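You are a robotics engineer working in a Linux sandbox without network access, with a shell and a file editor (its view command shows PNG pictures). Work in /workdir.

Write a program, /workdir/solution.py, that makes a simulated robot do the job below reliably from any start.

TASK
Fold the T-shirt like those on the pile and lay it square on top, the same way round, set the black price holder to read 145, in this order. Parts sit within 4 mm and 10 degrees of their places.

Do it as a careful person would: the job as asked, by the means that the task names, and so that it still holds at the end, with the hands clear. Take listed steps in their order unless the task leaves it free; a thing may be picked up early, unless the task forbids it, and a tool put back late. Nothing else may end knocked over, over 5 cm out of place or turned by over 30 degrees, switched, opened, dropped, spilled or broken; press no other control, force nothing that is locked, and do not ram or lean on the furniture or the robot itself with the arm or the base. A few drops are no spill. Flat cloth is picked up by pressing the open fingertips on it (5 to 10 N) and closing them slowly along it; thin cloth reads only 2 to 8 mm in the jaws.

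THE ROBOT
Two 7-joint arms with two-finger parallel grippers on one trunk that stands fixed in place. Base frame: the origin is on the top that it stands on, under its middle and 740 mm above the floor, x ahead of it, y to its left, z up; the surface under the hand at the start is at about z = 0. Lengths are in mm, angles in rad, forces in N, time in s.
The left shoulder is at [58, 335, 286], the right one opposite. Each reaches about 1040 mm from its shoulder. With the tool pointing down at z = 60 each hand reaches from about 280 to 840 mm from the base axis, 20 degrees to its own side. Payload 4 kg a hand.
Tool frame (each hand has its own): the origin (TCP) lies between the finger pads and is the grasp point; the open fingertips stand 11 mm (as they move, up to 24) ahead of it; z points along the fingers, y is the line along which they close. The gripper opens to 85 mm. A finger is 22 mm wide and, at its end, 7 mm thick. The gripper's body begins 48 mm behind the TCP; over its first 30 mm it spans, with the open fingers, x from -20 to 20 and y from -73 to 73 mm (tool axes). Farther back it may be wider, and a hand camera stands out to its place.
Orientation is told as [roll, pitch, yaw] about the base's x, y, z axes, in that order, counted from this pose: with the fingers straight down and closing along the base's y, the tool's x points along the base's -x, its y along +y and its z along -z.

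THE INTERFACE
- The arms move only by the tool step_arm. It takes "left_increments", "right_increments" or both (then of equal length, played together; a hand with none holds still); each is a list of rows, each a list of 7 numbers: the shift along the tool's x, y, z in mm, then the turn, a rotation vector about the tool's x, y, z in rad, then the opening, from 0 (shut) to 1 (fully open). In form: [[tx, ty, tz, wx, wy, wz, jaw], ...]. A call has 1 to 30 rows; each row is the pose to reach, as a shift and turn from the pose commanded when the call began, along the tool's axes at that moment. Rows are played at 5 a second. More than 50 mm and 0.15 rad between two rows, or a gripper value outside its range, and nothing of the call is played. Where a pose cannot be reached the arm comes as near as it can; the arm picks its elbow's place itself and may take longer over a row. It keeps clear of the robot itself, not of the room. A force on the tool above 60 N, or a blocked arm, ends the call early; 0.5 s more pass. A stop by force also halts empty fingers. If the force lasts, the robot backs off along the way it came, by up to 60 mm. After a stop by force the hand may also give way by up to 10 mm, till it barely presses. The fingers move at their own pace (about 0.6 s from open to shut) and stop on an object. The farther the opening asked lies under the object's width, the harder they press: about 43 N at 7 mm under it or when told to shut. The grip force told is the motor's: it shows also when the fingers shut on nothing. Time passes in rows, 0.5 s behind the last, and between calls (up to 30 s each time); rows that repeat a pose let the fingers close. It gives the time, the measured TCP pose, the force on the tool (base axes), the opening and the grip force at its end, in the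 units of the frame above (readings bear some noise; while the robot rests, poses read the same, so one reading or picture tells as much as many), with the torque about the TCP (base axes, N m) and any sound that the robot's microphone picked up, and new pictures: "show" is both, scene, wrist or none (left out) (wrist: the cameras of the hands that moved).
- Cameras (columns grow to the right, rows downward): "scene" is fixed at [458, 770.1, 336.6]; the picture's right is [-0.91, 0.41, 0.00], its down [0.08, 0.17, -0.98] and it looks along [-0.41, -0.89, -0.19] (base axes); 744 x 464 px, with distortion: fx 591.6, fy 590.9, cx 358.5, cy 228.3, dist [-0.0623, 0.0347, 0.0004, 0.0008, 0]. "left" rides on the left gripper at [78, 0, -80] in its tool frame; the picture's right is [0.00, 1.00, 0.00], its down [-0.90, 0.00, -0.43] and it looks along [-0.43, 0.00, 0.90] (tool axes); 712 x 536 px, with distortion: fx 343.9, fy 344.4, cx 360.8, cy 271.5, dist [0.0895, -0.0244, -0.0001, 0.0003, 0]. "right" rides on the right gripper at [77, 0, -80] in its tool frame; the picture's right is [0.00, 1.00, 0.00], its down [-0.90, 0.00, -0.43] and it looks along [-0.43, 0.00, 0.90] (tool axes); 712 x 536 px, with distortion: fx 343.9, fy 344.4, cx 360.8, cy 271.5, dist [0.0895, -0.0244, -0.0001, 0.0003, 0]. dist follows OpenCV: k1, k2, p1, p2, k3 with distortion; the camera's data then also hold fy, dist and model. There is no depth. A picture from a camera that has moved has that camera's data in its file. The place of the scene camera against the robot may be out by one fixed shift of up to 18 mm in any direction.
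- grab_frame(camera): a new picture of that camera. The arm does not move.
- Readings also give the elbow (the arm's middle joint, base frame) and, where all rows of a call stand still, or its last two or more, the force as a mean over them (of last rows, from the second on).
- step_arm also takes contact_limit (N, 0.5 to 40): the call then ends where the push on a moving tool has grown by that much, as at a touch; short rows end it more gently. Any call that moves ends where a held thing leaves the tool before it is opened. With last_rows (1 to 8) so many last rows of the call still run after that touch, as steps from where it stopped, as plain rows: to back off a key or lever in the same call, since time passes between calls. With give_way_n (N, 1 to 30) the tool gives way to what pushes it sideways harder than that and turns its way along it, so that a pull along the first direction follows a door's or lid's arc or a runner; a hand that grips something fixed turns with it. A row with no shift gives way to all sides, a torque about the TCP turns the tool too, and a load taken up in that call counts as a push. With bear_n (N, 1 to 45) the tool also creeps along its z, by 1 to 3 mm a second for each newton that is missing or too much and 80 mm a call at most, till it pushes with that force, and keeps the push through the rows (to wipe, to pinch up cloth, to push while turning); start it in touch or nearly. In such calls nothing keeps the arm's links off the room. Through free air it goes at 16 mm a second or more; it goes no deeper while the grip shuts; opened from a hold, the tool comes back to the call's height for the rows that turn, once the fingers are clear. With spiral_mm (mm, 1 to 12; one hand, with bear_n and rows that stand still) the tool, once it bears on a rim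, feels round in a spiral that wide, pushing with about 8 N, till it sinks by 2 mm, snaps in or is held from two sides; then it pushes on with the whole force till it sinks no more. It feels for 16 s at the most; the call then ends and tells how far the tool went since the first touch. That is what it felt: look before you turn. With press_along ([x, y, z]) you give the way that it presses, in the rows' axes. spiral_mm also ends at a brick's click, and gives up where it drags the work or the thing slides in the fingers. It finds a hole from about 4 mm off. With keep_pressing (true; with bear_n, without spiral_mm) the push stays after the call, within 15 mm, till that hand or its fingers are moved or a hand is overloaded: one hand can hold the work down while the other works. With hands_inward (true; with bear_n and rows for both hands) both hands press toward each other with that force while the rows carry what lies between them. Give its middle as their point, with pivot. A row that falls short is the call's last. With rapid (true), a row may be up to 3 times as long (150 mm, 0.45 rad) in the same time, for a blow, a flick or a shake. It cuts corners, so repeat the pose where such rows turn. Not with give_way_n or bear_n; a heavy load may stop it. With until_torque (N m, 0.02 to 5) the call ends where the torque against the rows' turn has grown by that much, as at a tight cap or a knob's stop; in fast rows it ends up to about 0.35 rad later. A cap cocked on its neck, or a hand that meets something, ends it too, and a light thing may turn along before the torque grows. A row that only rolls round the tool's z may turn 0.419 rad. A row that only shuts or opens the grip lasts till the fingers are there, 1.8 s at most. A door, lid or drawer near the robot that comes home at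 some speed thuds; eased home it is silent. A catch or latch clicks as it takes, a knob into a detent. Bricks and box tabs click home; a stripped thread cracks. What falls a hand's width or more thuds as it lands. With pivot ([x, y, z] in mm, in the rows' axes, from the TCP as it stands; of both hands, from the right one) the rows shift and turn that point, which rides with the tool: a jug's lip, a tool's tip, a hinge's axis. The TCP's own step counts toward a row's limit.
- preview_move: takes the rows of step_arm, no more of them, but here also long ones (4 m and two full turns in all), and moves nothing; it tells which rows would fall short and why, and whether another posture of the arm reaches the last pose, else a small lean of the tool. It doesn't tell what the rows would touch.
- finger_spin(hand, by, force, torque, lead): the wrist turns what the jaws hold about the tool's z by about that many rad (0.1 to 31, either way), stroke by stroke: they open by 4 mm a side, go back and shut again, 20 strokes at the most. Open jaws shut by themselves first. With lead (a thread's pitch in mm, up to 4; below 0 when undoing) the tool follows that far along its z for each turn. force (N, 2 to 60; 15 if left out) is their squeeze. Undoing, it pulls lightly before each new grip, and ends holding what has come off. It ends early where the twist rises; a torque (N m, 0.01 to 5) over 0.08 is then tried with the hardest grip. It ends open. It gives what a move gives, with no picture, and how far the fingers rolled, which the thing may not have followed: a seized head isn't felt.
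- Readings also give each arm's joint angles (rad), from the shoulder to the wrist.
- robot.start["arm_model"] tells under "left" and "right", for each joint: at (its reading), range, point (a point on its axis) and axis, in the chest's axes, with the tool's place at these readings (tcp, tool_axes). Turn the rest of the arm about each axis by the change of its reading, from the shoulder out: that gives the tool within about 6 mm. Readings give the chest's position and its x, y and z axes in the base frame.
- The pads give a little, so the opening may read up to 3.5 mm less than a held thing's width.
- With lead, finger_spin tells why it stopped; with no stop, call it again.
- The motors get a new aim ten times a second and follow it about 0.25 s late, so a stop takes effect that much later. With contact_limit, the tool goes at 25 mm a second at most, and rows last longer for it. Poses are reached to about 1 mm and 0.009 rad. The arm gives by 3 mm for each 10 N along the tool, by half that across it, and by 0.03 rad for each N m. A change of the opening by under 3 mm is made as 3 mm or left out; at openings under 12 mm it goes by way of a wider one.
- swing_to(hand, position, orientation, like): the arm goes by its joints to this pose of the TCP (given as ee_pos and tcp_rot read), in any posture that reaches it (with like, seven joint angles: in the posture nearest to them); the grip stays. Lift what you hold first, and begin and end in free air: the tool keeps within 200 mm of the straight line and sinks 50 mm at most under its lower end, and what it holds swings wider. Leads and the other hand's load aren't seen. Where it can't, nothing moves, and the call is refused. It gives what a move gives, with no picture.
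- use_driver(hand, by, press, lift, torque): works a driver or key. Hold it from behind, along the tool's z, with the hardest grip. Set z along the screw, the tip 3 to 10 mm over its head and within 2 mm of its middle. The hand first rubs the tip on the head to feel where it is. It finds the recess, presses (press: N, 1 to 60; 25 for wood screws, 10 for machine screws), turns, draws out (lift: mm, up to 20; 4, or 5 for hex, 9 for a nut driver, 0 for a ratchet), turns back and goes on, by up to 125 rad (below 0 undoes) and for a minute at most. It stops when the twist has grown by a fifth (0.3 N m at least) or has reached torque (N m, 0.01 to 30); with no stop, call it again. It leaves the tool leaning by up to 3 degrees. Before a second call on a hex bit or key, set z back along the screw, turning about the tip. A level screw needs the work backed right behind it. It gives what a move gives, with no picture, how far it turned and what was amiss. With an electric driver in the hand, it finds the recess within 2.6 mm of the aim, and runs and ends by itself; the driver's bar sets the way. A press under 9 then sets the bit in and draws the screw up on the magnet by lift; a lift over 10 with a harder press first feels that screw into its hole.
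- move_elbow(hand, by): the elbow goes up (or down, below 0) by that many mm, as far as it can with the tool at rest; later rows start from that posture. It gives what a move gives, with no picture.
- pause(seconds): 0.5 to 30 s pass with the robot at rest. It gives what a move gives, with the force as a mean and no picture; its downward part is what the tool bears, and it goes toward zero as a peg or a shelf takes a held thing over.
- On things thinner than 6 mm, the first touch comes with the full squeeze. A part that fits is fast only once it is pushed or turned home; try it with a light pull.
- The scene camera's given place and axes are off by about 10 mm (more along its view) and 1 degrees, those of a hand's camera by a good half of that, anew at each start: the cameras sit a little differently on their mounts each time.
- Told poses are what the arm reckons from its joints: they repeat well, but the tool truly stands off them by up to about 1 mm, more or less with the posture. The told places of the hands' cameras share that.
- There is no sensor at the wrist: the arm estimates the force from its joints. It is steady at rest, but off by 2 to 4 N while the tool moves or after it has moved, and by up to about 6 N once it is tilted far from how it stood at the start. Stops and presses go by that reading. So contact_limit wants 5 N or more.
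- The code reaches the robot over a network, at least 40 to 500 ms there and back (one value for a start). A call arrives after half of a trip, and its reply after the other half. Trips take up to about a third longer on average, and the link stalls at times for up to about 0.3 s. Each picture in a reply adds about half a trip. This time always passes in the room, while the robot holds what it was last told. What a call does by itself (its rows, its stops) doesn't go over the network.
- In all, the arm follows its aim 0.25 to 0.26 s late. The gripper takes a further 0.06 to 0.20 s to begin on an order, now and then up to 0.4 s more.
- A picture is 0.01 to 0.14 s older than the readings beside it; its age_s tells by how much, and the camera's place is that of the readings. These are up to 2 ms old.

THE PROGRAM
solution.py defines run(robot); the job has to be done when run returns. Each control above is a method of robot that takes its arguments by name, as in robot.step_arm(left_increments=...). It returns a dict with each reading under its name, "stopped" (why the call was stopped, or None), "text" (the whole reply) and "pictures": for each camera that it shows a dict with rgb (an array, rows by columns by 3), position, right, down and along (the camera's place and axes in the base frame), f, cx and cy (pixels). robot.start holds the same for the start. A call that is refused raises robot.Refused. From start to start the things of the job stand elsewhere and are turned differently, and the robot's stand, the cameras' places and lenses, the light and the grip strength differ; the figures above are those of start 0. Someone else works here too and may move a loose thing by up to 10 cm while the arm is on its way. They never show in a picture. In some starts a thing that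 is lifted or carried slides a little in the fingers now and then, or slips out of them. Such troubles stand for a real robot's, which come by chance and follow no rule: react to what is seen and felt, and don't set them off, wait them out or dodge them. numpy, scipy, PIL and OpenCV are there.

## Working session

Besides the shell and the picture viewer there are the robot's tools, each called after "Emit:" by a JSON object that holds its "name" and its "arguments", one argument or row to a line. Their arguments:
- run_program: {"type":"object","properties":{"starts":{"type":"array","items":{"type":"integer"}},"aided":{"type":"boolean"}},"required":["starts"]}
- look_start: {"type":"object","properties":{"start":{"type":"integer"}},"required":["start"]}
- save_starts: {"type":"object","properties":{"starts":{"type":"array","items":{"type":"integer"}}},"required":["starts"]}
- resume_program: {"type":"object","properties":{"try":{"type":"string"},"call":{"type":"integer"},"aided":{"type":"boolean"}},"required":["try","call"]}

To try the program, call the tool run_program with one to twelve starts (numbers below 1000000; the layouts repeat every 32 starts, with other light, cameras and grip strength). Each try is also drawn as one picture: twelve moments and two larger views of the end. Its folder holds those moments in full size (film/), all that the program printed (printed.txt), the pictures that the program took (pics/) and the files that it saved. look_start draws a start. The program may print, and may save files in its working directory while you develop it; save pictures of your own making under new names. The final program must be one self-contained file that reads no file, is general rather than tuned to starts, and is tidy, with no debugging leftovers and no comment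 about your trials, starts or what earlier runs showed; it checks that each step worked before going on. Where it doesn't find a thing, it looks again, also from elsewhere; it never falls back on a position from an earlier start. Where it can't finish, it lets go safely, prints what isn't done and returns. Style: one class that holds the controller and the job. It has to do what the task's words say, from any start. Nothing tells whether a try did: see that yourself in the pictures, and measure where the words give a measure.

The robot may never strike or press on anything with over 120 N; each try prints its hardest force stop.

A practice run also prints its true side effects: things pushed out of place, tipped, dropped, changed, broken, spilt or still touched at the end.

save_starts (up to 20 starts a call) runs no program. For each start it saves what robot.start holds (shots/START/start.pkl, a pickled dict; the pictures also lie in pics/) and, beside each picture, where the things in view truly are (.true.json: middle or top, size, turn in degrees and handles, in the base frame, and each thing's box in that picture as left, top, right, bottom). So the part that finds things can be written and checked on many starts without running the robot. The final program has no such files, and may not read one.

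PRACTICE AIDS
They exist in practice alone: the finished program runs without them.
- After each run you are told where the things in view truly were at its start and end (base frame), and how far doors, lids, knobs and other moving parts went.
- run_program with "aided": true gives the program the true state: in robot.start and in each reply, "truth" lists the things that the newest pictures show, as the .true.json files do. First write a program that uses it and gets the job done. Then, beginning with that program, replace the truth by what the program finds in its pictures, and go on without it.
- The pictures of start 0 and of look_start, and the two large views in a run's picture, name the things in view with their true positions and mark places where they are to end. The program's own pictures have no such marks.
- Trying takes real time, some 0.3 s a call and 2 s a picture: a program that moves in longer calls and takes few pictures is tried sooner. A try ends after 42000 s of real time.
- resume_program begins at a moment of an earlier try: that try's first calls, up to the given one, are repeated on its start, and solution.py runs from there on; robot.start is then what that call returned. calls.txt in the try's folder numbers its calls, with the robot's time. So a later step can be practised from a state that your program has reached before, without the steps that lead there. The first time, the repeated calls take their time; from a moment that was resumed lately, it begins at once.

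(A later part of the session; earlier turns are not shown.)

```bash
cd /workdir; sed -n 800,1180p dev/job.py
```

```text
        """Pictures of a point with the camera on the side yaw: one, or none where the arm can't."""
        steps = np.array([0, -0.2, 0.2, -0.4, 0.4])
        poses = np.array(list(itertools.product([0], [0], [0], wrap(yaw) + np.array([0, -2, 2]) * np.pi, lean + steps, steps)))
        poses[:, :3] = target - axes(poses) @ (CAMERA + distance * SIGHT)
        strain = self.strain_of(hand, poses)
        best = np.argmin(strain + 10 * np.hypot(poses[:, 4] - lean, poses[:, 5]) + 0.1 * abs(poses[:, 3] - self.pose(hand)[3]))
        if strain[best] > 5:
            return []
        self.travel({hand: np.r_[poses[best], not self.holds([hand])]})
        return [self.picture(hand)]

    @staticmethod
    def mounted(shot, fix):
        """The picture with its camera shifted and turned on its mount by fix."""
        frame = np.array([shot["right"], shot["down"], shot["along"]])
        right, down, along = Rotation.from_rotvec(fix[3:] / 400).as_matrix() @ frame
        return {**shot, "position": shot["position"] + fix[:3] @ frame, "right": right, "down": down, "along": along}

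    @staticmethod
    def project(shot, points):
        off = np.asarray(points, float) - shot["position"]
        depth = np.maximum(off @ shot["along"], 1e-3)
        x, y = np.clip(off @ shot["right"] / depth, -1.6, 1.6), np.clip(off @ shot["down"] / depth, -1.6, 1.6)
        k1, k2, p1, p2, k3 = shot["dist"]
        r = np.minimum(x * x + y * y, 2.0)
        gain = 1 + r * (k1 + r * (k2 + r * k3))
        return np.stack([shot["cx"] + shot["f"] * (x * gain + 2 * p1 * x * y + p2 * (r + 2 * x * x)),
                         shot["cy"] + shot["fy"] * (y * gain + p1 * (r + 2 * y * y) + 2 * p2 * x * y)], -1)

    @staticmethod
    def rays(shot, pixels):
        lens = np.array([[shot["f"], 0, shot["cx"]], [0, shot["fy"], shot["cy"]], [0, 0, 1]])
        flat = cv2.undistortPoints(np.array(pixels, float).reshape(-1, 1, 2), lens, np.array(shot["dist"], float))[:, 0]
        return flat[:, :1] * shot["right"] + flat[:, 1:] * shot["down"] + shot["along"]

    def ground(self, shot, pixels, z=0.0):
        rays = self.rays(shot, pixels)
        return shot["position"] + rays * ((z - shot["position"][2]) / rays[:, 2:])

    def sample(self, shot, points, image=None):
        """The picture's values at an array of points; nan outside of it and behind the fingers."""
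        image = shot["rgb"] if image is None else image
        u, v = np.moveaxis(self.project(shot, points).astype(np.float32), -1, 0)
        values = cv2.remap(image, u, v, cv2.INTER_LINEAR).astype(np.float32)
        aside = abs(u - shot["cx"])
        hidden = (v > 335) & (aside > 100) if shot["open"] else v > np.where(aside < 75, 295, 372)
        values[hidden | (u < 1) | (u > image.shape[1] - 2) | (v < 1) | (v > image.shape[0] - 2)] = np.nan
        return values

    def overhead(self, shots, z):
        """A map of the plane at height z, black where no picture shows it."""
        return median_of([self.sample(shot, raised(GRID, z)) for shot in shots], 0)

    def matches(self, shots, reach):
        """Pixels at which pairs of pictures show the same spot of the table's plane."""
        step, size = 1.5, 18
        middle = np.mean([shot["position"][:2] for shot in shots], 0)
        grid = raised(np.stack(np.meshgrid(*[np.arange(m - 360, m + 360, step) for m in middle], indexing="ij"), -1), 0.0)
        edge, maps, found = size + reach, [], []
        for shot in shots:
            flat = self.sample(shot, grid, np.log(blurred(shot["rgb"].mean(2), 0.7) + 12))
            seen = cv2.erode(np.isfinite(flat).astype(np.uint8), np.ones((41, 41)))
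            flat = np.nan_to_num(flat, nan=np.nanmean(flat))
            detail = blurred(flat, 0.8) - blurred(flat, 4)
            maps.append((np.tanh(detail / 0.02), np.pad(seen[edge:-edge - 1, edge:-edge - 1], (edge, edge + 1))))
        for i, j in itertools.combinations(range(len(shots)), 2):
            (first, seen), (second, also_seen) = maps[i], maps[j]
            spots, pairs = cv2.goodFeaturesToTrack(first, 120, 0.02, 14, mask=seen & also_seen, blockSize=15), []
            for x, y in [] if spots is None else spots[:, 0].astype(int):
                score = cv2.matchTemplate(second[y - edge:y + edge + 1, x - edge:x + edge + 1],
                                          first[y - size:y + size + 1, x - size:x + size + 1], cv2.TM_CCOEFF_NORMED)
                _, best, _, (u, v) = cv2.minMaxLoc(score)
                if best > 0.55 and 0 < min(u, v) and max(u, v) < 2 * reach:
                    w = score[v - 1:v + 2, u - 1:u + 2].astype(float)
                    twist = (w[0, 0] + w[2, 2] - w[0, 2] - w[2, 0]) / 4
                    curve = np.array([[w[:, 1] @ [1, -2, 1], twist], [twist, w[1] @ [1, -2, 1]]])
                    if np.linalg.eigvalsh(curve)[1] < -0.008:
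                        peak = np.array([v, u]) - reach - np.linalg.solve(curve, [w[2, 1] - w[0, 1], w[1, 2] - w[1, 0]]) / 2
                        pairs.append((grid[y, x], grid[y, x] + np.r_[peak * step, 0]))
            if pairs:
                found.append((i, j, *(self.project(shots[k], spots) for k, spots in zip((i, j), zip(*pairs)))))
        return found

    def calibrate(self, shots):
        """Finds how a hand's camera sits on its mount, from the grain of the table in several of its pictures."""
        fix = np.zeros(6)
        for reach, scales in ((24, (8, 3, 1.5)), (5, (1, 0.6))):
            matches = self.matches([self.mounted(shot, fix) for shot in shots], reach)

            def misses(trial):
                moved = [self.mounted(shot, trial) for shot in shots]
                return np.concatenate([self.ground(moved[i], a) - self.ground(moved[j], b) for i, j, a, b in matches])[:, :2]

            for scale in np.repeat(scales, 4) if matches else ():
                miss = misses(fix)
                slope = np.stack([misses(fix + step) - miss for step in np.eye(6)], -1).reshape(-1, 6)
                weighted = slope.T * np.repeat((1 + (miss ** 2).sum(1) / scale ** 2) ** -2, 2)
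                fix = fix - np.linalg.solve(weighted @ slope + 0.05 * np.eye(6), weighted @ miss.ravel() + 0.05 * fix)
        return fix

    @staticmethod
    def wood(view):
        """The table's colours in a map made from one picture."""
        return view[(abs(GRID - [320, 0]) < [220, 700]).all(-1) & (view[..., 0] > 0.9 * view[..., 2])]

    def survey(self, shift=0.0):
        """Pictures of the whole table from both hands, with which their cameras are calibrated."""
        shots = {h: [] for h in HANDS}
        for poses in zip(*SURVEY.values()):
            poses = np.add(poses, [shift, 0, shift, 0, 0, 0])
            self.travel({h: np.r_[pose, not self.holds([h])] for h, pose in zip(SURVEY, poses)})
            for hand in HANDS:
                shots[hand].append(self.snapshot(hand))
        for hand in HANDS:
            colours = np.concatenate([self.wood(self.sample(shot, raised(GRID, 0.0))) for shot in shots[hand]]) + 4
            self.gains[hand] = WOOD / np.median(colours / colours[:, 1:2], 0)
            self.mount[hand] = self.calibrate(shots[hand])
        return [self.corrected(h, shot) for h in HANDS for shot in shots[h]]

    @staticmethod
    def search(score, mean, spread, rounds=10, count=300):
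        """Maximises score, which rates rows of numbers, by drawing ever nearer round the best."""
        random = np.random.default_rng(0)
        mean, shape = np.array(mean, float), np.diag(np.array(spread, float))
        for _ in range(rounds):
            trials = mean + random.standard_normal((count, len(mean))) @ shape
            best = trials[np.argsort(-score(trials))[:count // 10]]
            mean, shape = best.mean(0), np.linalg.cholesky(0.75 * np.cov(best.T) + 0.25 * shape.T @ shape).T
        return mean, score(mean[None])[0]

    def fit_edges(self, shots, edges, place, spread):
        """The place near the given one at which a thing's edges lie best on those in the pictures, and how well."""
        counts = [max(2, int(np.linalg.norm(b - a) / 7)) for a, b in edges]
        points = np.concatenate([np.linspace(a, b, count + 2)[1:-1] for (a, b), count in zip(edges, counts)])
        along = np.repeat(unit(edges[:, 1] - edges[:, 0]), counts, 0)
        for blur, share in ((2.0, 1.0), (0.7, 0.3)):
            views, turn = [], frames(place)
            for shot in shots:
                image = blurred(np.log(blurred(shot["rgb"], 0.5) + 12), blur)
                dv, du = np.gradient(image, axis=(0, 1))
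                ends = [self.project(shot, place[:3] + end @ turn.T) for end in (points, points + along)]
                u, v = across(unit(ends[1] - ends[0])).T
                views.append((shot, blur * np.stack([du * du, 2 * du * dv, dv * dv], -1).sum(2), np.c_[u * u, u * v, v * v]))

            def score(places):
                where = places[:, None, :3] + points @ frames(places).swapaxes(1, 2)
                step = np.nan_to_num([(self.sample(shot, where, image) * way).sum(-1) for shot, image, way in views])
                step = np.sqrt(np.maximum(step, 0))
                return (step / (step + 0.12)).mean((0, 2))

            place, quality = self.search(score, place, share * np.array(spread))
        return place, quality

    def best_fit(self, shots, edges, places, spread):
        """The best of the fits from several first places."""
        fits = [self.fit_edges(shots, edges, place, spread) for place in places if shots]
        return max(fits, key=lambda fit: fit[1], default=(places[0], 0))

    @staticmethod
    def bar(angle, hx, hy, cell, y=0.0, hole=None):
        """A kernel that averages a map over a turned rectangle, or over a frame round a hole."""
        size = int(np.hypot(hx, hy + abs(y)) / cell) + 2
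        grid = cell * (np.moveaxis(np.indices((2 * size + 1,) * 2), 0, -1) - size)
        off = abs(np.stack([grid @ heading(angle), grid @ across(heading(angle)) - y], -1))
        outer, inner = (np.clip((half - off) / cell + 0.5, 0, 1).prod(-1) for half in ([hx, hy], hole or [-cell, -cell]))
        return ((outer - inner) / (outer - inner).sum()).astype(np.float32)

    def rectangles(self, inside, outside, hx, hy, rim=12):
        """For each cell of GRID, the best score and turn of a rectangle rated by two maps: in it and round it."""
        angles = np.arange(0, np.pi, 0.08)
        inside, outside, hole = inside.astype(np.float32), outside.astype(np.float32), np.array([hx, hy]) + 4
        scores = np.array([cv2.filter2D(inside, -1, self.bar(a, hx - 4, hy - 4, CELL))
                           + cv2.filter2D(outside, -1, self.bar(a, *(hole + rim), CELL, hole=list(hole))) for a in angles])
        return scores.max(0), angles[scores.argmax(0)]

    def off_robot(self):
        feet = np.array([*(s[:2] for s in self.shoulder.values()), self.boxes["foot"][:2]])
        return np.linalg.norm(GRID[:, :, None] - feet, axis=-1).min(-1) > 90

    # ------------------------------------------------------------------ seeing the shirts

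    def find_pile(self, shots, where=True):
        """The place of the pile, turned toward the collar, which lies away from the print; and how well it fits."""
        image = self.overhead(shots, PILE_TOP) * np.array(where)[..., None]
        blue, filled = is_blue(image), blue_patches(image, 5000)
        score, angle = self.rectangles(filled, -filled, *FOLDED)
        best = np.unravel_index(score.argmax(), score.shape)
        near = np.linalg.norm(GRID - GRID[best], axis=-1) < 190
        points, inside = GRID[near][::3], 2 * filled[near][::3] - 1

        def overlap(places):
            return np.array([np.clip((FOLDED - abs(local(points, p))).min(-1) / 6 + 0.5, 0, 1) @ inside for p in places])

        place = self.search(overlap, np.r_[GRID[best], angle[best]], [3, 3, 0.04], 5, 60)[0]
        within = local(GRID, place)
        if within[~blue & (abs(within) < FOLDED - 14).all(-1), 0].sum() > 0:
            place[2] += np.pi
        return np.r_[place[:2], wrap(place[2])], score[best]

    def locate_pile(self):
        """Looks at the pile from close by, and notes where it lies now."""
        shots = self.views(np.r_[self.pile[:2], PILE_TOP], self.pile[2] + ALL_ROUND[1:], 330, -0.25)
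        pile, fit = self.find_pile(shots, np.linalg.norm(GRID - self.pile[:2], axis=-1) < 250) if shots else (None, 0)
        note("pile", (self.pile, pile, fit, len(shots)))
        if fit > 0.8:
            self.pile = np.r_[pile[:2], self.pile[2] + wrap(2 * (pile[2] - self.pile[2])) / 2]
            self.boxes["pile"] = (*self.pile, *(FOLDED + 10), PILE_TOP + 4)

    def relief(self, shots):
        """Heights of the blue cloth on the pile, on PILE_GRID: where the pictures agree on its knit. 0 beside it."""
        grid, levels, images, scores = placed(PILE_GRID, self.pile), PILE_TOP + np.arange(-4, 70, 2.0), [], []
        for shot in shots:
            grey = np.log(shot["rgb"].mean(2) + 12)
            knit = np.tanh((blurred(grey, 0.7) - blurred(grey, 2.5)) / 0.02)
            images.append(np.dstack([knit, blue_patches(shot["rgb"], 20000)]))
        for z in levels:
            knit, blue = np.moveaxis([self.sample(shot, raised(grid, z), image) for shot, image in zip(shots, images)], -1, 0)
            knit = np.array([view / np.sqrt(blurred(view ** 2, 4) + 1e-3) for view in np.nan_to_num(knit)])
            cloth = ((blue > 0.5).sum(0) > 1) & ~(blue < 0.5).any(0)
            scores.append(np.where(cloth, blurred(knit.sum(0) ** 2 - (knit ** 2).sum(0), 4), -99))
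        return np.where(np.max(scores, 0) > -99, levels[np.argmax(scores, 0)], 0)

    def find_collar(self, shots, heights):
        """The middle of the half ring of seams on top of the pile, from the pile's middle, and how clearly it shows."""
        points = raised(placed(PILE_GRID, self.pile), cv2.medianBlur(heights.astype(np.uint8), 15))
        grey = np.log([self.sample(shot, points).mean(-1) + 12 for shot in shots])
        grey = np.nansum(grey, 0) / np.maximum(np.isfinite(grey).sum(0), 1)
        slope = np.tensordot([1, 1j], np.gradient(blurred(grey, 0.8) - blurred(grey, 2.5)), 1)
        seams = cv2.erode((heights > 0).astype(np.uint8), np.ones((13, 13))) * slope ** 2 / (abs(slope) ** 2 + 0.004 ** 2)
        off = np.arange(-62, 63)[:, None] + 1j * np.arange(-62, 63)
        arc = ((abs(abs(off) - 51) < 11) & (off.real < -15)) * np.exp(2j * np.angle(off))
        score = (cv2.filter2D(seams.real, -1, arc.real) + cv2.filter2D(seams.imag, -1, arc.imag)) / abs(arc).sum()
        score *= PILE_GRID[..., 0] > 60
        return PILE_GRID[np.unravel_index(score.argmax(), score.shape)], score.max()

    def misfit(self, leeway):
        """By how much (mm) the shirt on the pile misses the size, place, smoothness or collar asked; below 0 is good.

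        The leeway eases the limits that the task gives no measure for, and the margin kept from the pile's edges.
        """
        self.grip(HANDS, 1.0)
        top, yaws = np.r_[self.pile[:2], PILE_TOP], self.pile[2] + ALL_ROUND[1:]
        shots = self.views(top, yaws, 330, -0.25) + self.views(top, yaws[::2], 330, 0.15)
        heights = self.relief(shots) if len(shots) > 1 else np.zeros(PILE_GRID.shape[:2])
        note("after", shots)
        if not heights.any():
            return np.inf
        points = PILE_GRID[heights > 0]
        place, half, fill, _ = self.find_box(PILE_GRID[::2, ::2][heights[::2, ::2] > 0], 0.0)
        low, high = np.percentile(heights[(abs(PILE_GRID + [25, 0]) < [65, 68]).all(-1)], [5, 97]) - PILE_TOP
        collar, clear = self.find_collar(shots, heights)
        misses = [*(abs(points).max(0) - FOLDED - min(21 + leeway, 24)), *(2 * abs(half - FOLDED) - 23),
                  abs(local(points, place)[:, 1]).max() - half[1] - 14.5, 100 * (0.92 - fill), 8 - low, high - 52 - leeway,
                  abs(collar[0] - 115) - 22 - leeway, abs(collar[1]) - 20 - leeway, 100 * (0.2 - clear) - leeway]
        note("misfit", np.array(misses))
        return max(misses)

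    def find_edge(self, shots, y):
        """The x at which the table ends ahead of the robot, near this y."""
        strip = self.overhead(shots, 0.0)[:, abs(GRID[0, :, 1] - y) < 130]
        tint = np.log((strip[..., 0] + 8) / (strip[..., 2] + 8))
        middle = tint[(GRID[:, 0, 0] > 130) & (GRID[:, 0, 0] < 500)]
        wood = np.median(middle[middle > 0])
        like = np.where(is_blue(strip), 0.45, abs(tint - wood) < 0.3 * wood)
        return GRID[np.cumsum((like.mean(1) - 0.5) * (GRID[:, 0, 0] > 200)).argmax(), 0, 0]

    def find_shirt(self, shots):
        """The cells of GRID that the loose shirt covers in all pictures, and their colours."""
        x, y, turn, hx, hy, top = self.boxes["pile"]
        corners = placed(ring(hx - 6, hy - 6, 0)[:, 0], np.array([x, y, turn]))
        votes, views = [], []
        for shot in shots:
            hull = cv2.convexHull(self.project(shot, raised(corners, top)).astype(np.int32))
            image = np.dstack([shot["rgb"], cv2.fillConvexPoly(np.zeros(shot["rgb"].shape[:2], np.uint8), hull, 255)])
            view = self.sample(shot, raised(GRID, 6.0), image)
            view[view[..., 3] > 0] = np.nan
            views.append(view[..., :3])
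            votes.append(np.where(np.isnan(view[..., 0]), 0, 2 * blue_patches(view[..., :3], 200) - 1))
        votes, off_pile = np.sum(votes, 0), (abs(local(GRID, np.array([x, y, turn]))) - [hx, hy]).max(-1) > -10
        mask = (votes > 0) & off_pile & (GRID[..., 0] < self.edge + 40)
        found = patches(cv2.morphologyEx(mask.astype(np.uint8), cv2.MORPH_CLOSE, np.ones((3, 3))), 2500)
        return max(found, key=lambda patch: votes[patch].sum(), default=mask & False), np.array(views)

    def glance(self, spots):
        """Pictures of the lane from above, for each hand from an x, a distance to its side and a height."""
        self.travel({h: np.r_[x, self.lane + y * SIDE[h], z, SIDE[h] * np.pi / 2, -0.12, 0, 1] for h, (x, y, z) in spots.items()})
        return [self.picture(h) for h in spots]

    def look(self, x=None):
        found = self.find_shirt(self.glance({h: (x or self.hem_x + 225 * self.ahead, 130, 400) for h in HANDS}))
        note("look", found)
        return found

    @staticmethod
    def shape(points):
        """1 at the points that lie on the flat shirt, else 0."""
        drawn = cv2.fillPoly(np.zeros((600, 600), np.uint8), [(SHIRT + [100, 300]).astype(np.int32)[:, ::-1]], 1)
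        index = np.clip(points + [100, 300], 0, 599).astype(int)
        return drawn[index[..., 0], index[..., 1]]

    def find_hem(self, mask):
        """The place of the flat shirt that covers the cloth best, and grips at its hem's corners if both lie open."""
        def weight(points):
            hem = np.clip(1 - points[..., 0] / 120, 0, 1) * (0.5 + abs(points[..., 1]) / 153)
            rim = (points[..., 0] > -40) & (points[..., 0] < 170) & (abs(points[..., 1]) < 193)
            return np.where(self.shape(points), 1 + hem, -5.5 * rim).astype(np.float32)

        coarse, cells = mask[::4, ::4].astype(np.float32), 4 * CELL * (np.moveaxis(np.indices((81, 81)), 0, -1) - 40)
        angles = np.arange(0, 2 * np.pi, 0.1)
        kernels = [weight(local(cells, np.array([0, 0, a])) + [200, 0]) for a in angles]
        scores = np.array([cv2.filter2D(coarse, -1, kernel, borderType=cv2.BORDER_CONSTANT) for kernel in kernels])
        best = np.unravel_index(scores.argmax(), scores.shape)
        points = GRID[::2, ::2][mask[::2, ::2]]
        place = self.search(lambda places: np.array([weight(local(points, np.r_[p[:2], p[2]]) + [200, 0]).sum() for p in places]),
                            np.r_[GRID[::4, ::4][best[1:]], angles[best[0]]], [4, 4, 0.04], 4, 60)[0]
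        place = np.r_[placed([-200, 0], place), wrap(place[2])]
        wanted = placed([[0, 153], [0, -153]], place)
        corners = [self.corner(mask, heading(place[2] + side * 0.75 * np.pi), near) for side, near in zip((1, -1), wanted)]
        body = mask[(abs(local(GRID, place) - [120, 0]) < [110, 140]).all(-1)].mean()
        off = max(np.linalg.norm(point - near) for (point, _), near in zip(corners, wanted))
        note("hemfit", (round(body, 2), round(off), mask.sum() * 4 / 125000), place)
        return place, corners if off < 62 and body > 0.88 else None

    def find_middle(self, mask, place):
        """The place of the flat shirt by its waist and neck, however its sleeves and hem lie; how uneven the neckline is."""
        near = np.linalg.norm(GRID[::2, ::2] - placed([200, 0], place), axis=-1) < 300
        points, covered = GRID[::2, ::2][near], mask[::2, ::2][near]
        x, y = local(points, place).T
        weight = (2.0 * covered - 1) * (x > 50) * ((abs(y) < 125) | (x < 225))
        best = self.search(lambda places: np.array([weight @ self.shape(local(points, p) + [200, 0]) for p in places]),
                           np.r_[placed([200, 0], place), place[2]], [8, 6, 0.04], 6, 60)[0]
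        x, y = (local(GRID[mask], best) + [200, 0]).T
        ys, fits = np.arange(-76, 77, 2), []
        outline = np.array([x[abs(y - v) < 2].max(initial=0) for v in np.arange(-112, 113, 2)])
        wanted = np.interp(abs(ys), *NECKLINE)
        for first in range(len(outline) - len(ys) + 1):
            off = outline[first:first + len(ys)] - wanted
            fits.append((abs(off - np.polyval(np.polyfit(ys, off, 1), ys)).mean(), 2 * first - 36))
        uneven, neck = min(fits)
        waist = np.percentile(y[abs(x - 110) < 50], [2, 98]).mean()
        place = np.r_[placed([-90, waist], best), best[2] + (neck - waist) / 296]
        return np.r_[placed([-110, 0], place), place[2]], uneven

    @staticmethod
    def find_box(points, turn):
        """The rectangle, turned about so, that holds the cloth's points but for its tips.

        Gives its place and half sides, the share of it that is filled, and how far the tips stick out.
        """
        points, boxes = points if len(points) else np.zeros((1, 2)), []
        for trial in turn + np.arange(-0.3, 0.3, 0.01):
            low, high = np.percentile(local(points, np.array([0, 0, trial])), [3, 97], axis=0)
            boxes.append((np.r_[placed((low + high) / 2, np.array([0, 0, trial])), trial], (high - low) / 1.88))
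        place, half = min(boxes, key=lambda box: box[1].prod())
        out = (abs(local(points, place)) - half).max(-1)
        return place, half, (out < 0).sum() * CELL ** 2 / (4 * half.prod() + 1), out.max()

    def find_strip(self, mask, turn):
        """The place, half sides and outline of the shirt, if it lies as an even strip."""
        place, half, _, excess = self.find_box(GRID[mask], turn)
        note("strip", (place, half, excess), place)
        return (place, half, mask) if half[0] > 178 and 76 < half[1] < 102 and excess < 24 else None

    def flatness(self, mask, place):
        """Shares of the flat shirt's outline that are filled: each sleeve and shoulder, the collar and the body."""
        points = local(GRID, place)
        inside, x, y = self.shape(points) > 0, points[..., 0], points[..., 1]
        parts = [y > 165, y < -165, (x > 345) & (y > 60), (x > 345) & (y < -60), (x > 345) & (abs(y) < 60), x < 250]
        return np.array([mask[inside & part].mean() for part in parts])

    @staticmethod
    def shows_print(mask, colours):
        inner = cv2.erode(mask.astype(np.uint8), np.ones((9, 9))) > 0
        light = np.fmin.reduce(colours[:, inner, 0] / (colours[:, inner, 2] + 10))
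        return (light > 0.7).sum() * CELL ** 2 > 200

    def corner(self, mask, way, near=None, inset=16):
        """A grip at the cloth's farthest point in a direction: a point just inside of it, and the way in."""
        points = GRID[mask & (GRID[..., 0] < self.edge - 6)]
        if near is not None:
            points = points[np.linalg.norm(points - near, axis=1) < np.linalg.norm(points - near, axis=1).min() + 70]
```

```bash
cd /workdir; sed -n 1180,1591p dev/job.py
```

```text
            points = points[np.linalg.norm(points - near, axis=1) < np.linalg.norm(points - near, axis=1).min() + 70]
        end = points[(points @ way).argmax()]
        points = points[np.linalg.norm(points - end, axis=1) < 50]
        inward = unit(points.mean(0) - end)
        depth = points @ inward
        return points[depth < depth.min() + 2 * inset].mean(0) * 0.5 + (end + inset * inward) * 0.5, inward

    def choose_lane(self, y):
        """The y, near the given one, at which the flat shirt keeps clearest of the other things."""
        sleeves = list(itertools.product((380, 420), (-235, 235)))
        outline = np.concatenate([np.linspace(a, b, 6) for a, b in zip(SHIRT, SHIRT[1:])] + [sleeves])
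        options = y + np.arange(-120, 121, 5)
        points = outline * [self.ahead, 1] + np.c_[np.full(len(options), self.hem_x), options][:, None]
        gaps = np.min([(abs(local(points, np.array(box[:3]))) - box[3:5]).max(-1) for box in self.boxes.values()], 0)
        return options[(np.exp(-gaps / 20).sum(1) + abs(options - y) / 100).argmin()]

    # ------------------------------------------------------------------ the price

    def tints(self, shots, z):
        """Maps of the plane at height z: how much bluer and how much lighter it is than the table (logarithms)."""
        maps = []
        for shot in shots:
            view = self.sample(shot, raised(GRID, z))
            if len(self.wood(view)):
                maps.append(np.log((view + 8) / np.median(self.wood(view) + 8, 0)))
        red, green, blue = np.moveaxis(median_of(maps, [0, 0, 9]), -1, 0)
        return blue - red, green

    def find_holder(self, shots, where=True):
        """The rough place of the holder: a colourless bar on the warm colours of the table and boards."""
        bluer = self.tints(shots, 14.0)[0]
        grey, wood = (np.clip(1 - abs(bluer - tint) / 0.4, 0, 1) for tint in (0.45, 0))
        score, angle = self.rectangles(grey * self.off_robot(), wood, 78, 25)
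        best = np.unravel_index((score * where).argmax(), score.shape)
        return np.r_[GRID[best], 31, angle[best], 0, 0]

    def on_holder(self, points):
        return (abs(local(points, self.holder[[0, 1, 3]])) < [85, 26]).all(-1)

    def find_board(self, shots):
        """The place of the dark wooden board near the holder that the tiles stand on."""
        bluer, lighter = self.tints(shots, 5.0)
        wood = abs(bluer) < 0.25
        dark = np.clip((blurred(lighter * wood, 60) / (blurred(wood, 60) + 1e-3) - lighter) / 0.15 - 0.5, 0, 1)
        score, angle = self.rectangles(np.where(wood, dark, 0.5), np.where(wood, 1 - dark, 0.5), 85, 100)
        score -= np.maximum(np.linalg.norm(GRID - self.holder[:2], axis=-1), 130) / 500
        best = np.unravel_index(score.argmax(), score.shape)
        places = [np.r_[GRID[best], BOARD_TOP, angle[best] + turn, 0, 0] for turn in ALL_ROUND / 2]
        return self.best_fit(shots, ring(85, 100, -2), places, [18, 18, 0.5, 0.12, 0.001, 0.001])[0]

    def find_tiles(self, shots, near):
        """Places of standing tiles, upright and leaning: outlines at the height of their tops that all pictures show alike."""
        steps, angles, top = np.arange(-140, 140, 1.0), np.arange(0, np.pi, 0.13), near[2] + TILE_HEIGHT
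        grid = np.stack(np.meshgrid(near[0] + steps, near[1] + steps, indexing="ij"), -1)
        slopes = np.array([np.gradient(blurred(np.log(self.sample(shot, raised(grid, top)) + 12), 0.8), axis=(0, 1))
                           for shot in shots])
        seen, scores = np.isfinite(slopes).all((1, 4)).sum(0), []
        for angle in angles:
            total = 0
            for way, hx, hy, y, weight in ((angle + np.pi / 2, 0.5, 15, 3, 1.0), (angle, 0.5, 2, 18, 0.5)):
                step = np.nan_to_num(np.linalg.norm(np.tensordot(heading(way), slopes, (0, 1)), axis=-1))
                step = ((step / (step + 0.08)).sum(0) / (seen + 1)).astype(np.float32)
                sides = [cv2.filter2D(step, -1, self.bar(way + np.pi / 2, hy, hx, 1.0, side)) for side in (y, -y)]
                total += weight * np.minimum(*sides)
            scores.append(total)
        score, angle = np.max(scores, 0), angles[np.argmax(scores, 0)]
        places = []
        for _ in range(len(PRICE) + 3):
            best = np.unravel_index(score.argmax(), score.shape)
            plumb = self.fit_edges(shots, TILE, np.r_[grid[best], top, angle[best], 0, 0], [2, 2, 0.5, 0.05, 0.001, 0.001])[0]
            places += [plumb, self.fit_edges(shots, TILE, plumb, [1, 1, 0.5, 0.02, 0.001, 0.15])[0]]
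            score[np.linalg.norm(grid - grid[best], axis=-1) < 25] = -9
        return places

    def find_fallen(self, shots):
        """Rough places of dropped tiles, the likeliest first: patches of their size that are unlike wood in colour."""
        unlike = np.clip(abs(self.tints(shots, 12.0)[0]) / 0.2 - 0.5, 0, 1)
        wide, thin = (np.array(self.rectangles(unlike * self.off_robot(), 1 - unlike, 29, half, 6)) for half in (18, 6))
        score, angle = np.where(wide[0] > thin[0], wide, thin)
        way, off = (self.holder[:2] + self.board[:2]) / 2 - self.spot[:2], GRID - self.spot[:2]
        share = np.clip(off @ way / (way @ way), 0, 1)
        astray = np.linalg.norm(off - share[..., None] * way, axis=-1) - 60 - 110 * share
        score -= np.maximum(astray, 0) / 300 + 9 * self.on_holder(GRID)
        places = []
        for _ in range(4):
            best = np.unravel_index(score.argmax(), score.shape)
            places.append(np.r_[GRID[best], 12, angle[best], 0, 0])
            score[np.linalg.norm(GRID - GRID[best], axis=-1) < 35] = -9
        return places

    def faces(self, shots, place):
        """The front of a tile in each picture that shows it well: 1 on the tile's colour, less on ink."""
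        x, z = np.meshgrid(np.arange(-15, 15, 0.5), np.arange(-3, -40, -0.5))
        turn, faces = frames(place), []
        for shot in shots:
            grey = self.sample(shot, place[:3] + np.stack([x, 0 * x - 3, z], -1) @ turn.T).sum(-1) + 10
            if unit(shot["position"] - place[:3]) @ turn[:, 1] < -0.3 and np.isfinite(grey).all():
                faces.append(np.minimum(grey / np.percentile(grey, 70), 1).astype(np.float32))
        return faces

    @staticmethod
    def likeness(face, digit):
        """How well (up to 1) a tile's front shows this digit, upright."""
        if face.std() < 0.06:
            return 0.0
        ink = cv2.polylines(np.zeros((252, 192), np.uint8), [4 * (np.array(STROKES[digit], np.int32) - [6, 0])], False, 255, 40)
        ink = cv2.resize(ink, (48, 63), interpolation=cv2.INTER_AREA).astype(np.float32)
        return cv2.matchTemplate(np.pad(1 - face, ((5, 0), (0, 0))), ink, cv2.TM_CCOEFF_NORMED).max()

    def read(self, shots, place):
        """How surely the pictures show a digit of the price on a tile at this place, and which."""
        faces = self.faces(shots, place)
        return max((sum(self.likeness(face, digit) for face in faces) / max(len(faces), 1.1), digit) for digit in PRICE)

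    def hand_for(self, point):
        return min(HANDS, key=lambda h: abs(np.linalg.norm(point[:2] - self.shoulder[h][:2]) - 430))

    def views(self, target, yaws, distance, lean=0.0):
        """Pictures of a point from several sides, by the hand that holds a tile or else suits it best."""
        hand = max(HANDS, key=lambda h: (self.holds([h]), h == self.hand_for(target)))
        self.stand_by(OTHER[hand])
        ahead = bearing(target - self.shoulder[hand])
        yaws = sorted(wrap(np.array(yaws) - ahead) + ahead, key=lambda yaw: yaw * np.sign(ahead - self.pose(hand)[3] + 1e-6))
        return [shot for yaw in yaws for shot in self.view(hand, target, yaw, distance, lean)]

    def stand_by(self, hand):
        if np.linalg.norm(self.pose(hand)[:3] - self.rest(hand)[:3]) > 20:
            self.travel({hand: self.rest(hand)})

    def rest(self, hand):
        return np.r_[self.shoulder[hand][:2] + [330, SIDE[hand] * 150], 330, 0, 0, 0]

    def fronts(self, place):
        """Slanting pictures of the fronts of tiles that stand round this place and are turned like it."""
        front = -frames(place)[:, 1]
        return self.views(place[:3] + 85 * front - 25 * UP, bearing(front) + np.array([-1.0, 0, 1.0]), 200, -0.2)

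    def locate_holder(self):
        """Finds the holder from close by: where it last stood, else near there, else anywhere on the table."""
        for reach in (0, 150, 2000):
            near = np.linalg.norm(GRID - self.holder[:2], axis=-1) < max(reach, 150)
            rough = self.find_holder(self.survey(30), near) if reach else self.holder
            shots = self.views(rough[:3], rough[3] + ALL_ROUND, 190)
            places = [rough, self.find_holder(shots, near)] if shots else [rough]
            place, fit = self.best_fit(shots, HOLDER, places, [3, 3, 2, 0.04, 0.03, 0.05])
            note("holder", (place, fit))
            if fit > 0.36:
                self.holder = self.facing(place, self.holder[3])
                return True
        return False

    @staticmethod
    def facing(place, yaw):
        """The place of a thing that is alike from both sides, turned as near to yaw as it can be."""
        turns = np.round((yaw - place[3]) / np.pi)
        return np.r_[place[:3], place[3] + turns * np.pi, place[4:] * (-1) ** turns]

    def locate_tiles(self, digits, near):
        """The places of these digits' tiles, as far as they stand upright near a place."""
        shots = self.views(near[:3] + 30 * UP, near[3] + ALL_ROUND, 270, -0.15)
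        places = self.find_tiles(shots, near) if shots else []
        places = [place for place in places if not self.on_holder(place)]
        places = [self.facing(place, places[0][3] + turn) for turn in (0, np.pi) for place in places]
        found = {}
        for first in sorted(places[::len(places) // 2 or 1], key=lambda place: -self.read(shots, place)[0]):
            if not set(digits) <= set(found):
                shots += self.fronts(first)
                readings = sorted(((*self.read(shots, place), place) for place in places), key=lambda reading: reading[0])
                note("read", [(round(r[0], 2), r[1], r[2][:2].round().tolist()) for r in readings[::-1][:5]])
                found = {digit: place for sure, digit, place in readings if sure > 0.75 and digit in digits}
        return found

    def seat(self, digit, lean=0.0):
        """The place of a digit's tile when it is in the holder."""
        top = [PITCH * (PRICE.index(digit) - 1), -50 * lean, TILE_HEIGHT - SLOT_DEPTH]
        return np.r_[self.holder[:3] + frames(self.holder) @ top, self.holder[3:] + [0, 0, lean]]

    @staticmethod
    def holding(place, yaw, lean, depth=TILE_GRIP):
        """The pose of a hand that holds a tile at a place so deep under its top, with this yaw and lean against it."""
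        turn = frames(place)
        return as_pose(place[:3] - depth * turn[:, 2], turn @ axes([0, 0, 0, yaw, lean, 0]), place[3] + yaw)

    def choose_holds(self, tile, seat):
        """The hands, yaws and leans with which a tile is best taken from its place to its seat."""
        options = []
        for hand, yaw, lean in itertools.product(HANDS, HALF_TURNS, np.arange(-0.6, 0.61, 0.15)):
            poses = np.array([self.holding(tile, yaw, lean), self.holding(seat, yaw, lean)])
            poses = np.r_[poses, poses + [0, 0, 70, 0, 0, 0]]
            roll = self.posture(hand, poses)[5]
            cost = self.strain_of(hand, poses).max() + 20 * abs(lean) + abs(roll).max() + 50 * (hand != self.hand_for(tile))
            options.append((cost, hand, yaw, lean))
        note("holds", [np.round(o[:1] + o[2:], 2).tolist() for o in sorted(options)[:4]])
        return [option[1:] for option in sorted(options)[:4]]

    def missing(self):
        """The digits that the holder doesn't show in their seats, however they lean in them."""
        shots = self.fronts(self.seat(PRICE[1]))
        leans = np.linspace(-0.24, 0.24, 9)
        readings = {digit: max(self.read(shots, self.seat(digit, lean)) for lean in leans) for digit in PRICE}
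        note("seated", readings)
        return [digit for digit, (sure, seen) in readings.items() if sure < 0.65 or seen != digit]

    @staticmethod
    def beside(pose, place, *offset):
        """The pose shifted along the axes of a thing at a place."""
        return pose + np.r_[frames(place) @ offset, 0, 0, 0]

    def take_tile(self, hand, pose, tile):
        """Grips a tile by its faces and draws it out of its stand, if it is there."""
        self.move({hand: self.beside(pose, tile, 0, 0, TILE_GRIP + 12)})
        if self.move({hand: pose}, speed=25, contact_limit=9):
            self.grip([hand], 0.0)
        if abs(self.gap(hand) - 6) > 1:
            self.grip([hand], 0.3)
        self.move({hand: self.beside(pose, tile, 0, 0, 20)}, speed=50)
        self.move({hand: self.beside(pose, tile, 0, 0, 80)})
        return self.holds([hand])

    def sound(self, hand, pose, seat, along=0.0, aside=0.0):
        """Lowers the held tile a little off its seat till it touches. Gives how high above the seat the hand has stopped."""
        now = self.pose(hand)
        height = (now - pose)[:3] @ frames(seat)[:, 2]
        clear = min(height + SLOT_DEPTH + 4, 3 * SLOT_DEPTH)
        self.move({hand: self.beside(now, seat, 0, 0, clear - height)}, {hand: self.beside(pose, seat, along, aside, clear)},
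                  speed=60)
        self.move({hand: self.beside(pose, seat, along, aside, -7)}, speed=20, contact_limit=7)
        note("sound", (along, aside, (self.pose(hand) - pose)[:3] @ frames(seat)))
        return (self.pose(hand) - pose)[:3] @ frames(seat)[:, 2]

    def put_tile(self, hand, pose, seat):
        """Sets the held tile into a slot and lets go, or else keeps it.

        The tile may have slid in the fingers, so where the hand stops high it sounds the rim, then round the slot.
        """
        self.move({hand: self.beside(pose, seat, 0, 0, 80)})
        note("tile", hand)
        height = self.sound(hand, pose, seat) if self.holds([hand]) else -99
        seated = abs(height) < 5
        if 5 <= height < 40:
            rim = self.sound(hand, pose, seat, 0, 7)
            seated = any(self.holds([hand]) and 10 < rim - self.sound(hand, pose, seat, *offset) < SLOT_DEPTH + 5
                         for offset in SOUNDINGS)
        if seated:
            self.grip([hand], self.gap(hand) / 85 + 0.1)
        self.move({hand: self.beside(self.pose(hand), seat, 0, 0, 70)}, speed=80)
        return seated

    def insert(self, tile, digit):
        """Takes a tile from its place to its seat; finds the holder anew where the seat isn't felt."""
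        tile = np.r_[tile[:3], self.holder[3] + wrap(tile[3] - self.holder[3]), tile[4:]]
        for hand, yaw, lean in self.choose_holds(tile, self.seat(digit)):
            pose = self.holding(tile, yaw, lean)
            if self.travel({hand: np.r_[self.beside(pose, tile, 0, 0, 70), 0.3]}):
                break
        else:
            return False
        self.take_tile(hand, pose, tile)
        for _ in range(3):
            if self.holds([hand]) and self.put_tile(hand, self.holding(self.seat(digit), yaw, lean), self.seat(digit)):
                return True
            if not self.holds([hand]) or not self.locate_holder():
                break
        if self.holds([hand]):
            self.put_tile(hand, pose, tile)
        return False

    def shift_tile(self, hand, start, end, width, play):
        """Takes a tile by two sides that far apart with the hand at one pose, and sets it down with the hand at another.

        Either pose is given up where the hand touches on the way down.
        """
        lift, opening = np.r_[UP, 0, 0, 0], (width + play) / 85
        self.travel({hand: np.r_[start + 90 * lift, opening]})
        self.move({hand: start + 30 * lift})
        if not self.move({hand: start}, speed=20, contact_limit=5):
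            self.move({hand: self.pose(hand) + 2 * lift})
        self.grip([hand], max(width - 10, 0) / 85)
        note("edge", (self.pose(hand) - start, self.gap(hand)))
        if abs(self.gap(hand) - width) < 1:
            self.move({hand: start + 110 * lift}, speed=80)
            self.travel({hand: end + 110 * lift})
            self.move({hand: end + 30 * lift})
            self.move({hand: end}, speed=15, contact_limit=5)
            note("set", (self.pose(hand) - end, self.gap(hand)))
        held = abs(self.gap(hand) - width) < 1
        self.grip([hand], opening)
        self.move({hand: self.pose(hand) + 80 * lift}, speed=80)
        return held

    def easiest(self, hand, tracks):
        """Of lists of poses, the one that strains and rolls the arm least."""
        return min(np.array(tracks), key=lambda way: self.strain_of(hand, way).max() + abs(self.posture(hand, way)[5]).max())

    def fetch(self, tile, goal):
        """Lays a fallen tile down at another place. Tries one grip after another, as things beside it may stop a finger."""
        hand = self.hand_for(tile)
        self.stand_by(OTHER[hand])
        for along, turn, width in ((0, 0, 36), (0, np.pi / 2, 58), (24, 0, 36), (-24, 0, 36)):
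            tracks = [[self.beside(self.holding(tile, a + turn, 0, 12), tile, along, 0, 0),
                       self.beside(self.holding(goal, b + turn, 0, 3), goal, along * np.cos(a - b), 0, 0)]
                      for a in HALF_TURNS for b in HALF_TURNS]
            if self.shift_tile(hand, *self.easiest(hand, tracks), width, 8):
                return True
        return False

    def stand_up(self, tile, digits):
        """Takes a fallen tile to the empty lane and turns it end over end till it stands upright. Gives its place."""
        hand = self.hand_for(self.spot)
        ahead = bearing(self.spot - self.shoulder[hand])
        rolls = [[np.r_[self.spot, ahead + off, lean, 0] for lean in (0.96, 0.96 - np.pi / 2)] for off in (1.9, -1.9)]
        start, end = self.easiest(hand, rolls)
        if not self.fetch(tile, np.r_[self.spot + 6 * UP, start[3], 0, 0]):
            return {}
        self.stand_by(OTHER[hand])
        for lying in (True, False, True, False):
            heights, offset = ((3.5, TILE_HEIGHT / 2 - 10), [9, 0, 4]) if lying else ((TILE_HEIGHT / 2, 0), [-8, 0, 4])
            poses = [pose + np.r_[z * UP + axes(pose) @ offset, 0, 0, 0] for pose, z in zip((start, end), heights)]
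            if not self.shift_tile(hand, *poses, 36, 36):
                break
            tiles = lying and self.locate_tiles(digits, np.r_[self.spot, ahead])
            if tiles:
                return tiles
        return {}

    def lay_flat(self, tile):
        """Takes a tile that rests on its long edge to the lane and sets it down aslant, so that it settles on a face."""
        hand = self.hand_for(tile)
        self.stand_by(OTHER[hand])
        goals = [np.r_[self.spot + 31 * UP, tile[3] + turn, 0, 0.6] for turn in ALL_ROUND - np.pi]
        tracks = [[self.holding(place, yaw, 0, 20) for place in (tile, goal)] for yaw in HALF_TURNS for goal in goals]
        self.shift_tile(hand, *self.easiest(hand, tracks), 6, 24)

    def recover(self, shots, digits):
        """Looks for a dropped tile and brings it a step nearer to standing upright. Gives its place once it stands."""
        roughs = self.find_fallen(shots)
        for rough in roughs:
            close = self.views(rough[:3], rough[3] + ALL_ROUND, 190)
            places = [rough + [0, 0, 20 * abs(pitch), 0, pitch, 0] for pitch in (0, -0.3, 0.3, -0.7, 0.7)]
            tile, fit = self.best_fit(close, ring(29, 18, 0), places, [4, 4, 4, 0.1, 0.15, 0.15])
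            note("fallen", (rough, tile, fit), close)
            if fit > 0.57 and not self.on_holder(tile):
                return self.stand_up(tile, digits)
            places = [rough + [0, 0, 27, turn, 0, 0] for turn in ALL_ROUND / 2]
            tile, fit = self.best_fit(close, upright(29, 26), places, [7, 7, 3, 0.3, 0.01, 0.01])
            note("onedge", (tile, fit))
            if fit > 0.57 and not self.on_holder(tile):
                self.lay_flat(tile)
                return {}
        return next(filter(None, (self.locate_tiles(digits, rough * [1, 1, 0, 1, 0, 0]) for rough in roughs[:2])), {})

    def set_price(self):
        """Puts the tiles into the holder one by one, looking anew before each, till it reads the price."""
        self.boxes["pile"] = (*self.boxes["pile"][:5], PILE_TOP + 50)
        del self.boxes["board"], self.boxes["holder"]
        missing, failures = list(PRICE), 0
        while failures < 9 and self.locate_holder():
            tiles = missing and self.locate_tiles(missing, self.board)
            if not tiles:
                missing = self.missing()
                if not missing:
                    return True
                shots = self.survey(6 * failures)
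                self.board = self.find_board(shots)
                tiles = self.locate_tiles(missing, self.board) or self.recover(shots, missing)
            note("tiles", tiles)
            if tiles and len(missing) == len(PRICE):
                self.holder = self.facing(self.holder, next(iter(tiles.values()))[3])
            digit = min(tiles, key=lambda d: np.linalg.norm(tiles[d][:2] - self.holder[:2]), default=None)
            if digit and self.insert(tiles[digit], digit):
                missing.remove(digit)
            else:
                failures += 1
        return False

    # ------------------------------------------------------------------ the job

    def map_table(self, shots):
        """Notes the things to keep clear of, and chooses the lane in which the shirt is folded."""
        self.pile, fit = self.find_pile(shots)
        self.boxes["pile"] = (*self.pile, *(FOLDED + 10), PILE_TOP + 4)
        self.holder = self.find_holder(shots)
        self.board = self.find_board(shots)
        self.boxes["holder"] = (*self.holder[[0, 1, 3]], 78, 25, 35)
        self.boxes["board"] = (*self.board[[0, 1, 3]], 75, 100, BOARD_TOP + TILE_HEIGHT + 2)
        self.ahead, self.edge = -np.sign(np.cos(self.pile[2])), self.find_edge(shots, (self.pile[1] + self.holder[1]) / 2)
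        mask = self.find_shirt(shots)[0]
        if fit < 0.75 or not mask.any():
            return False
        if self.ahead > 0:
            self.hem_x = np.clip(self.edge - 410, 145, 200)
        else:
            # A pile faces the shop, so there may be a wall at the edge beyond its collars.
            self.hem_x, self.wall = min(self.edge - 50, 720), self.edge
        self.lane = self.choose_lane(GRID[mask][:, 1].mean())
        self.spot = np.array([470, self.lane, 0.0])
        note("map", (self.pile, fit, self.edge, self.lane))
        return True

    def run(self):
        if not any(self.map_table(self.survey(shift)) for shift in (0, 50)):
            print("Not done: the shirt or its pile was not found, so nothing was folded and the price is not set.")
        elif not self.fold_shirt():
            print("Not done: the shirt does not lie folded on the pile, and the price is not set.")
        elif not self.set_price():
            print("Not done: the holder does not read", PRICE)
        self.put_down()
        self.travel({h: np.r_[self.rest(h), 1.0] for h in HANDS})


def run(robot):
    Job(robot).run()
```

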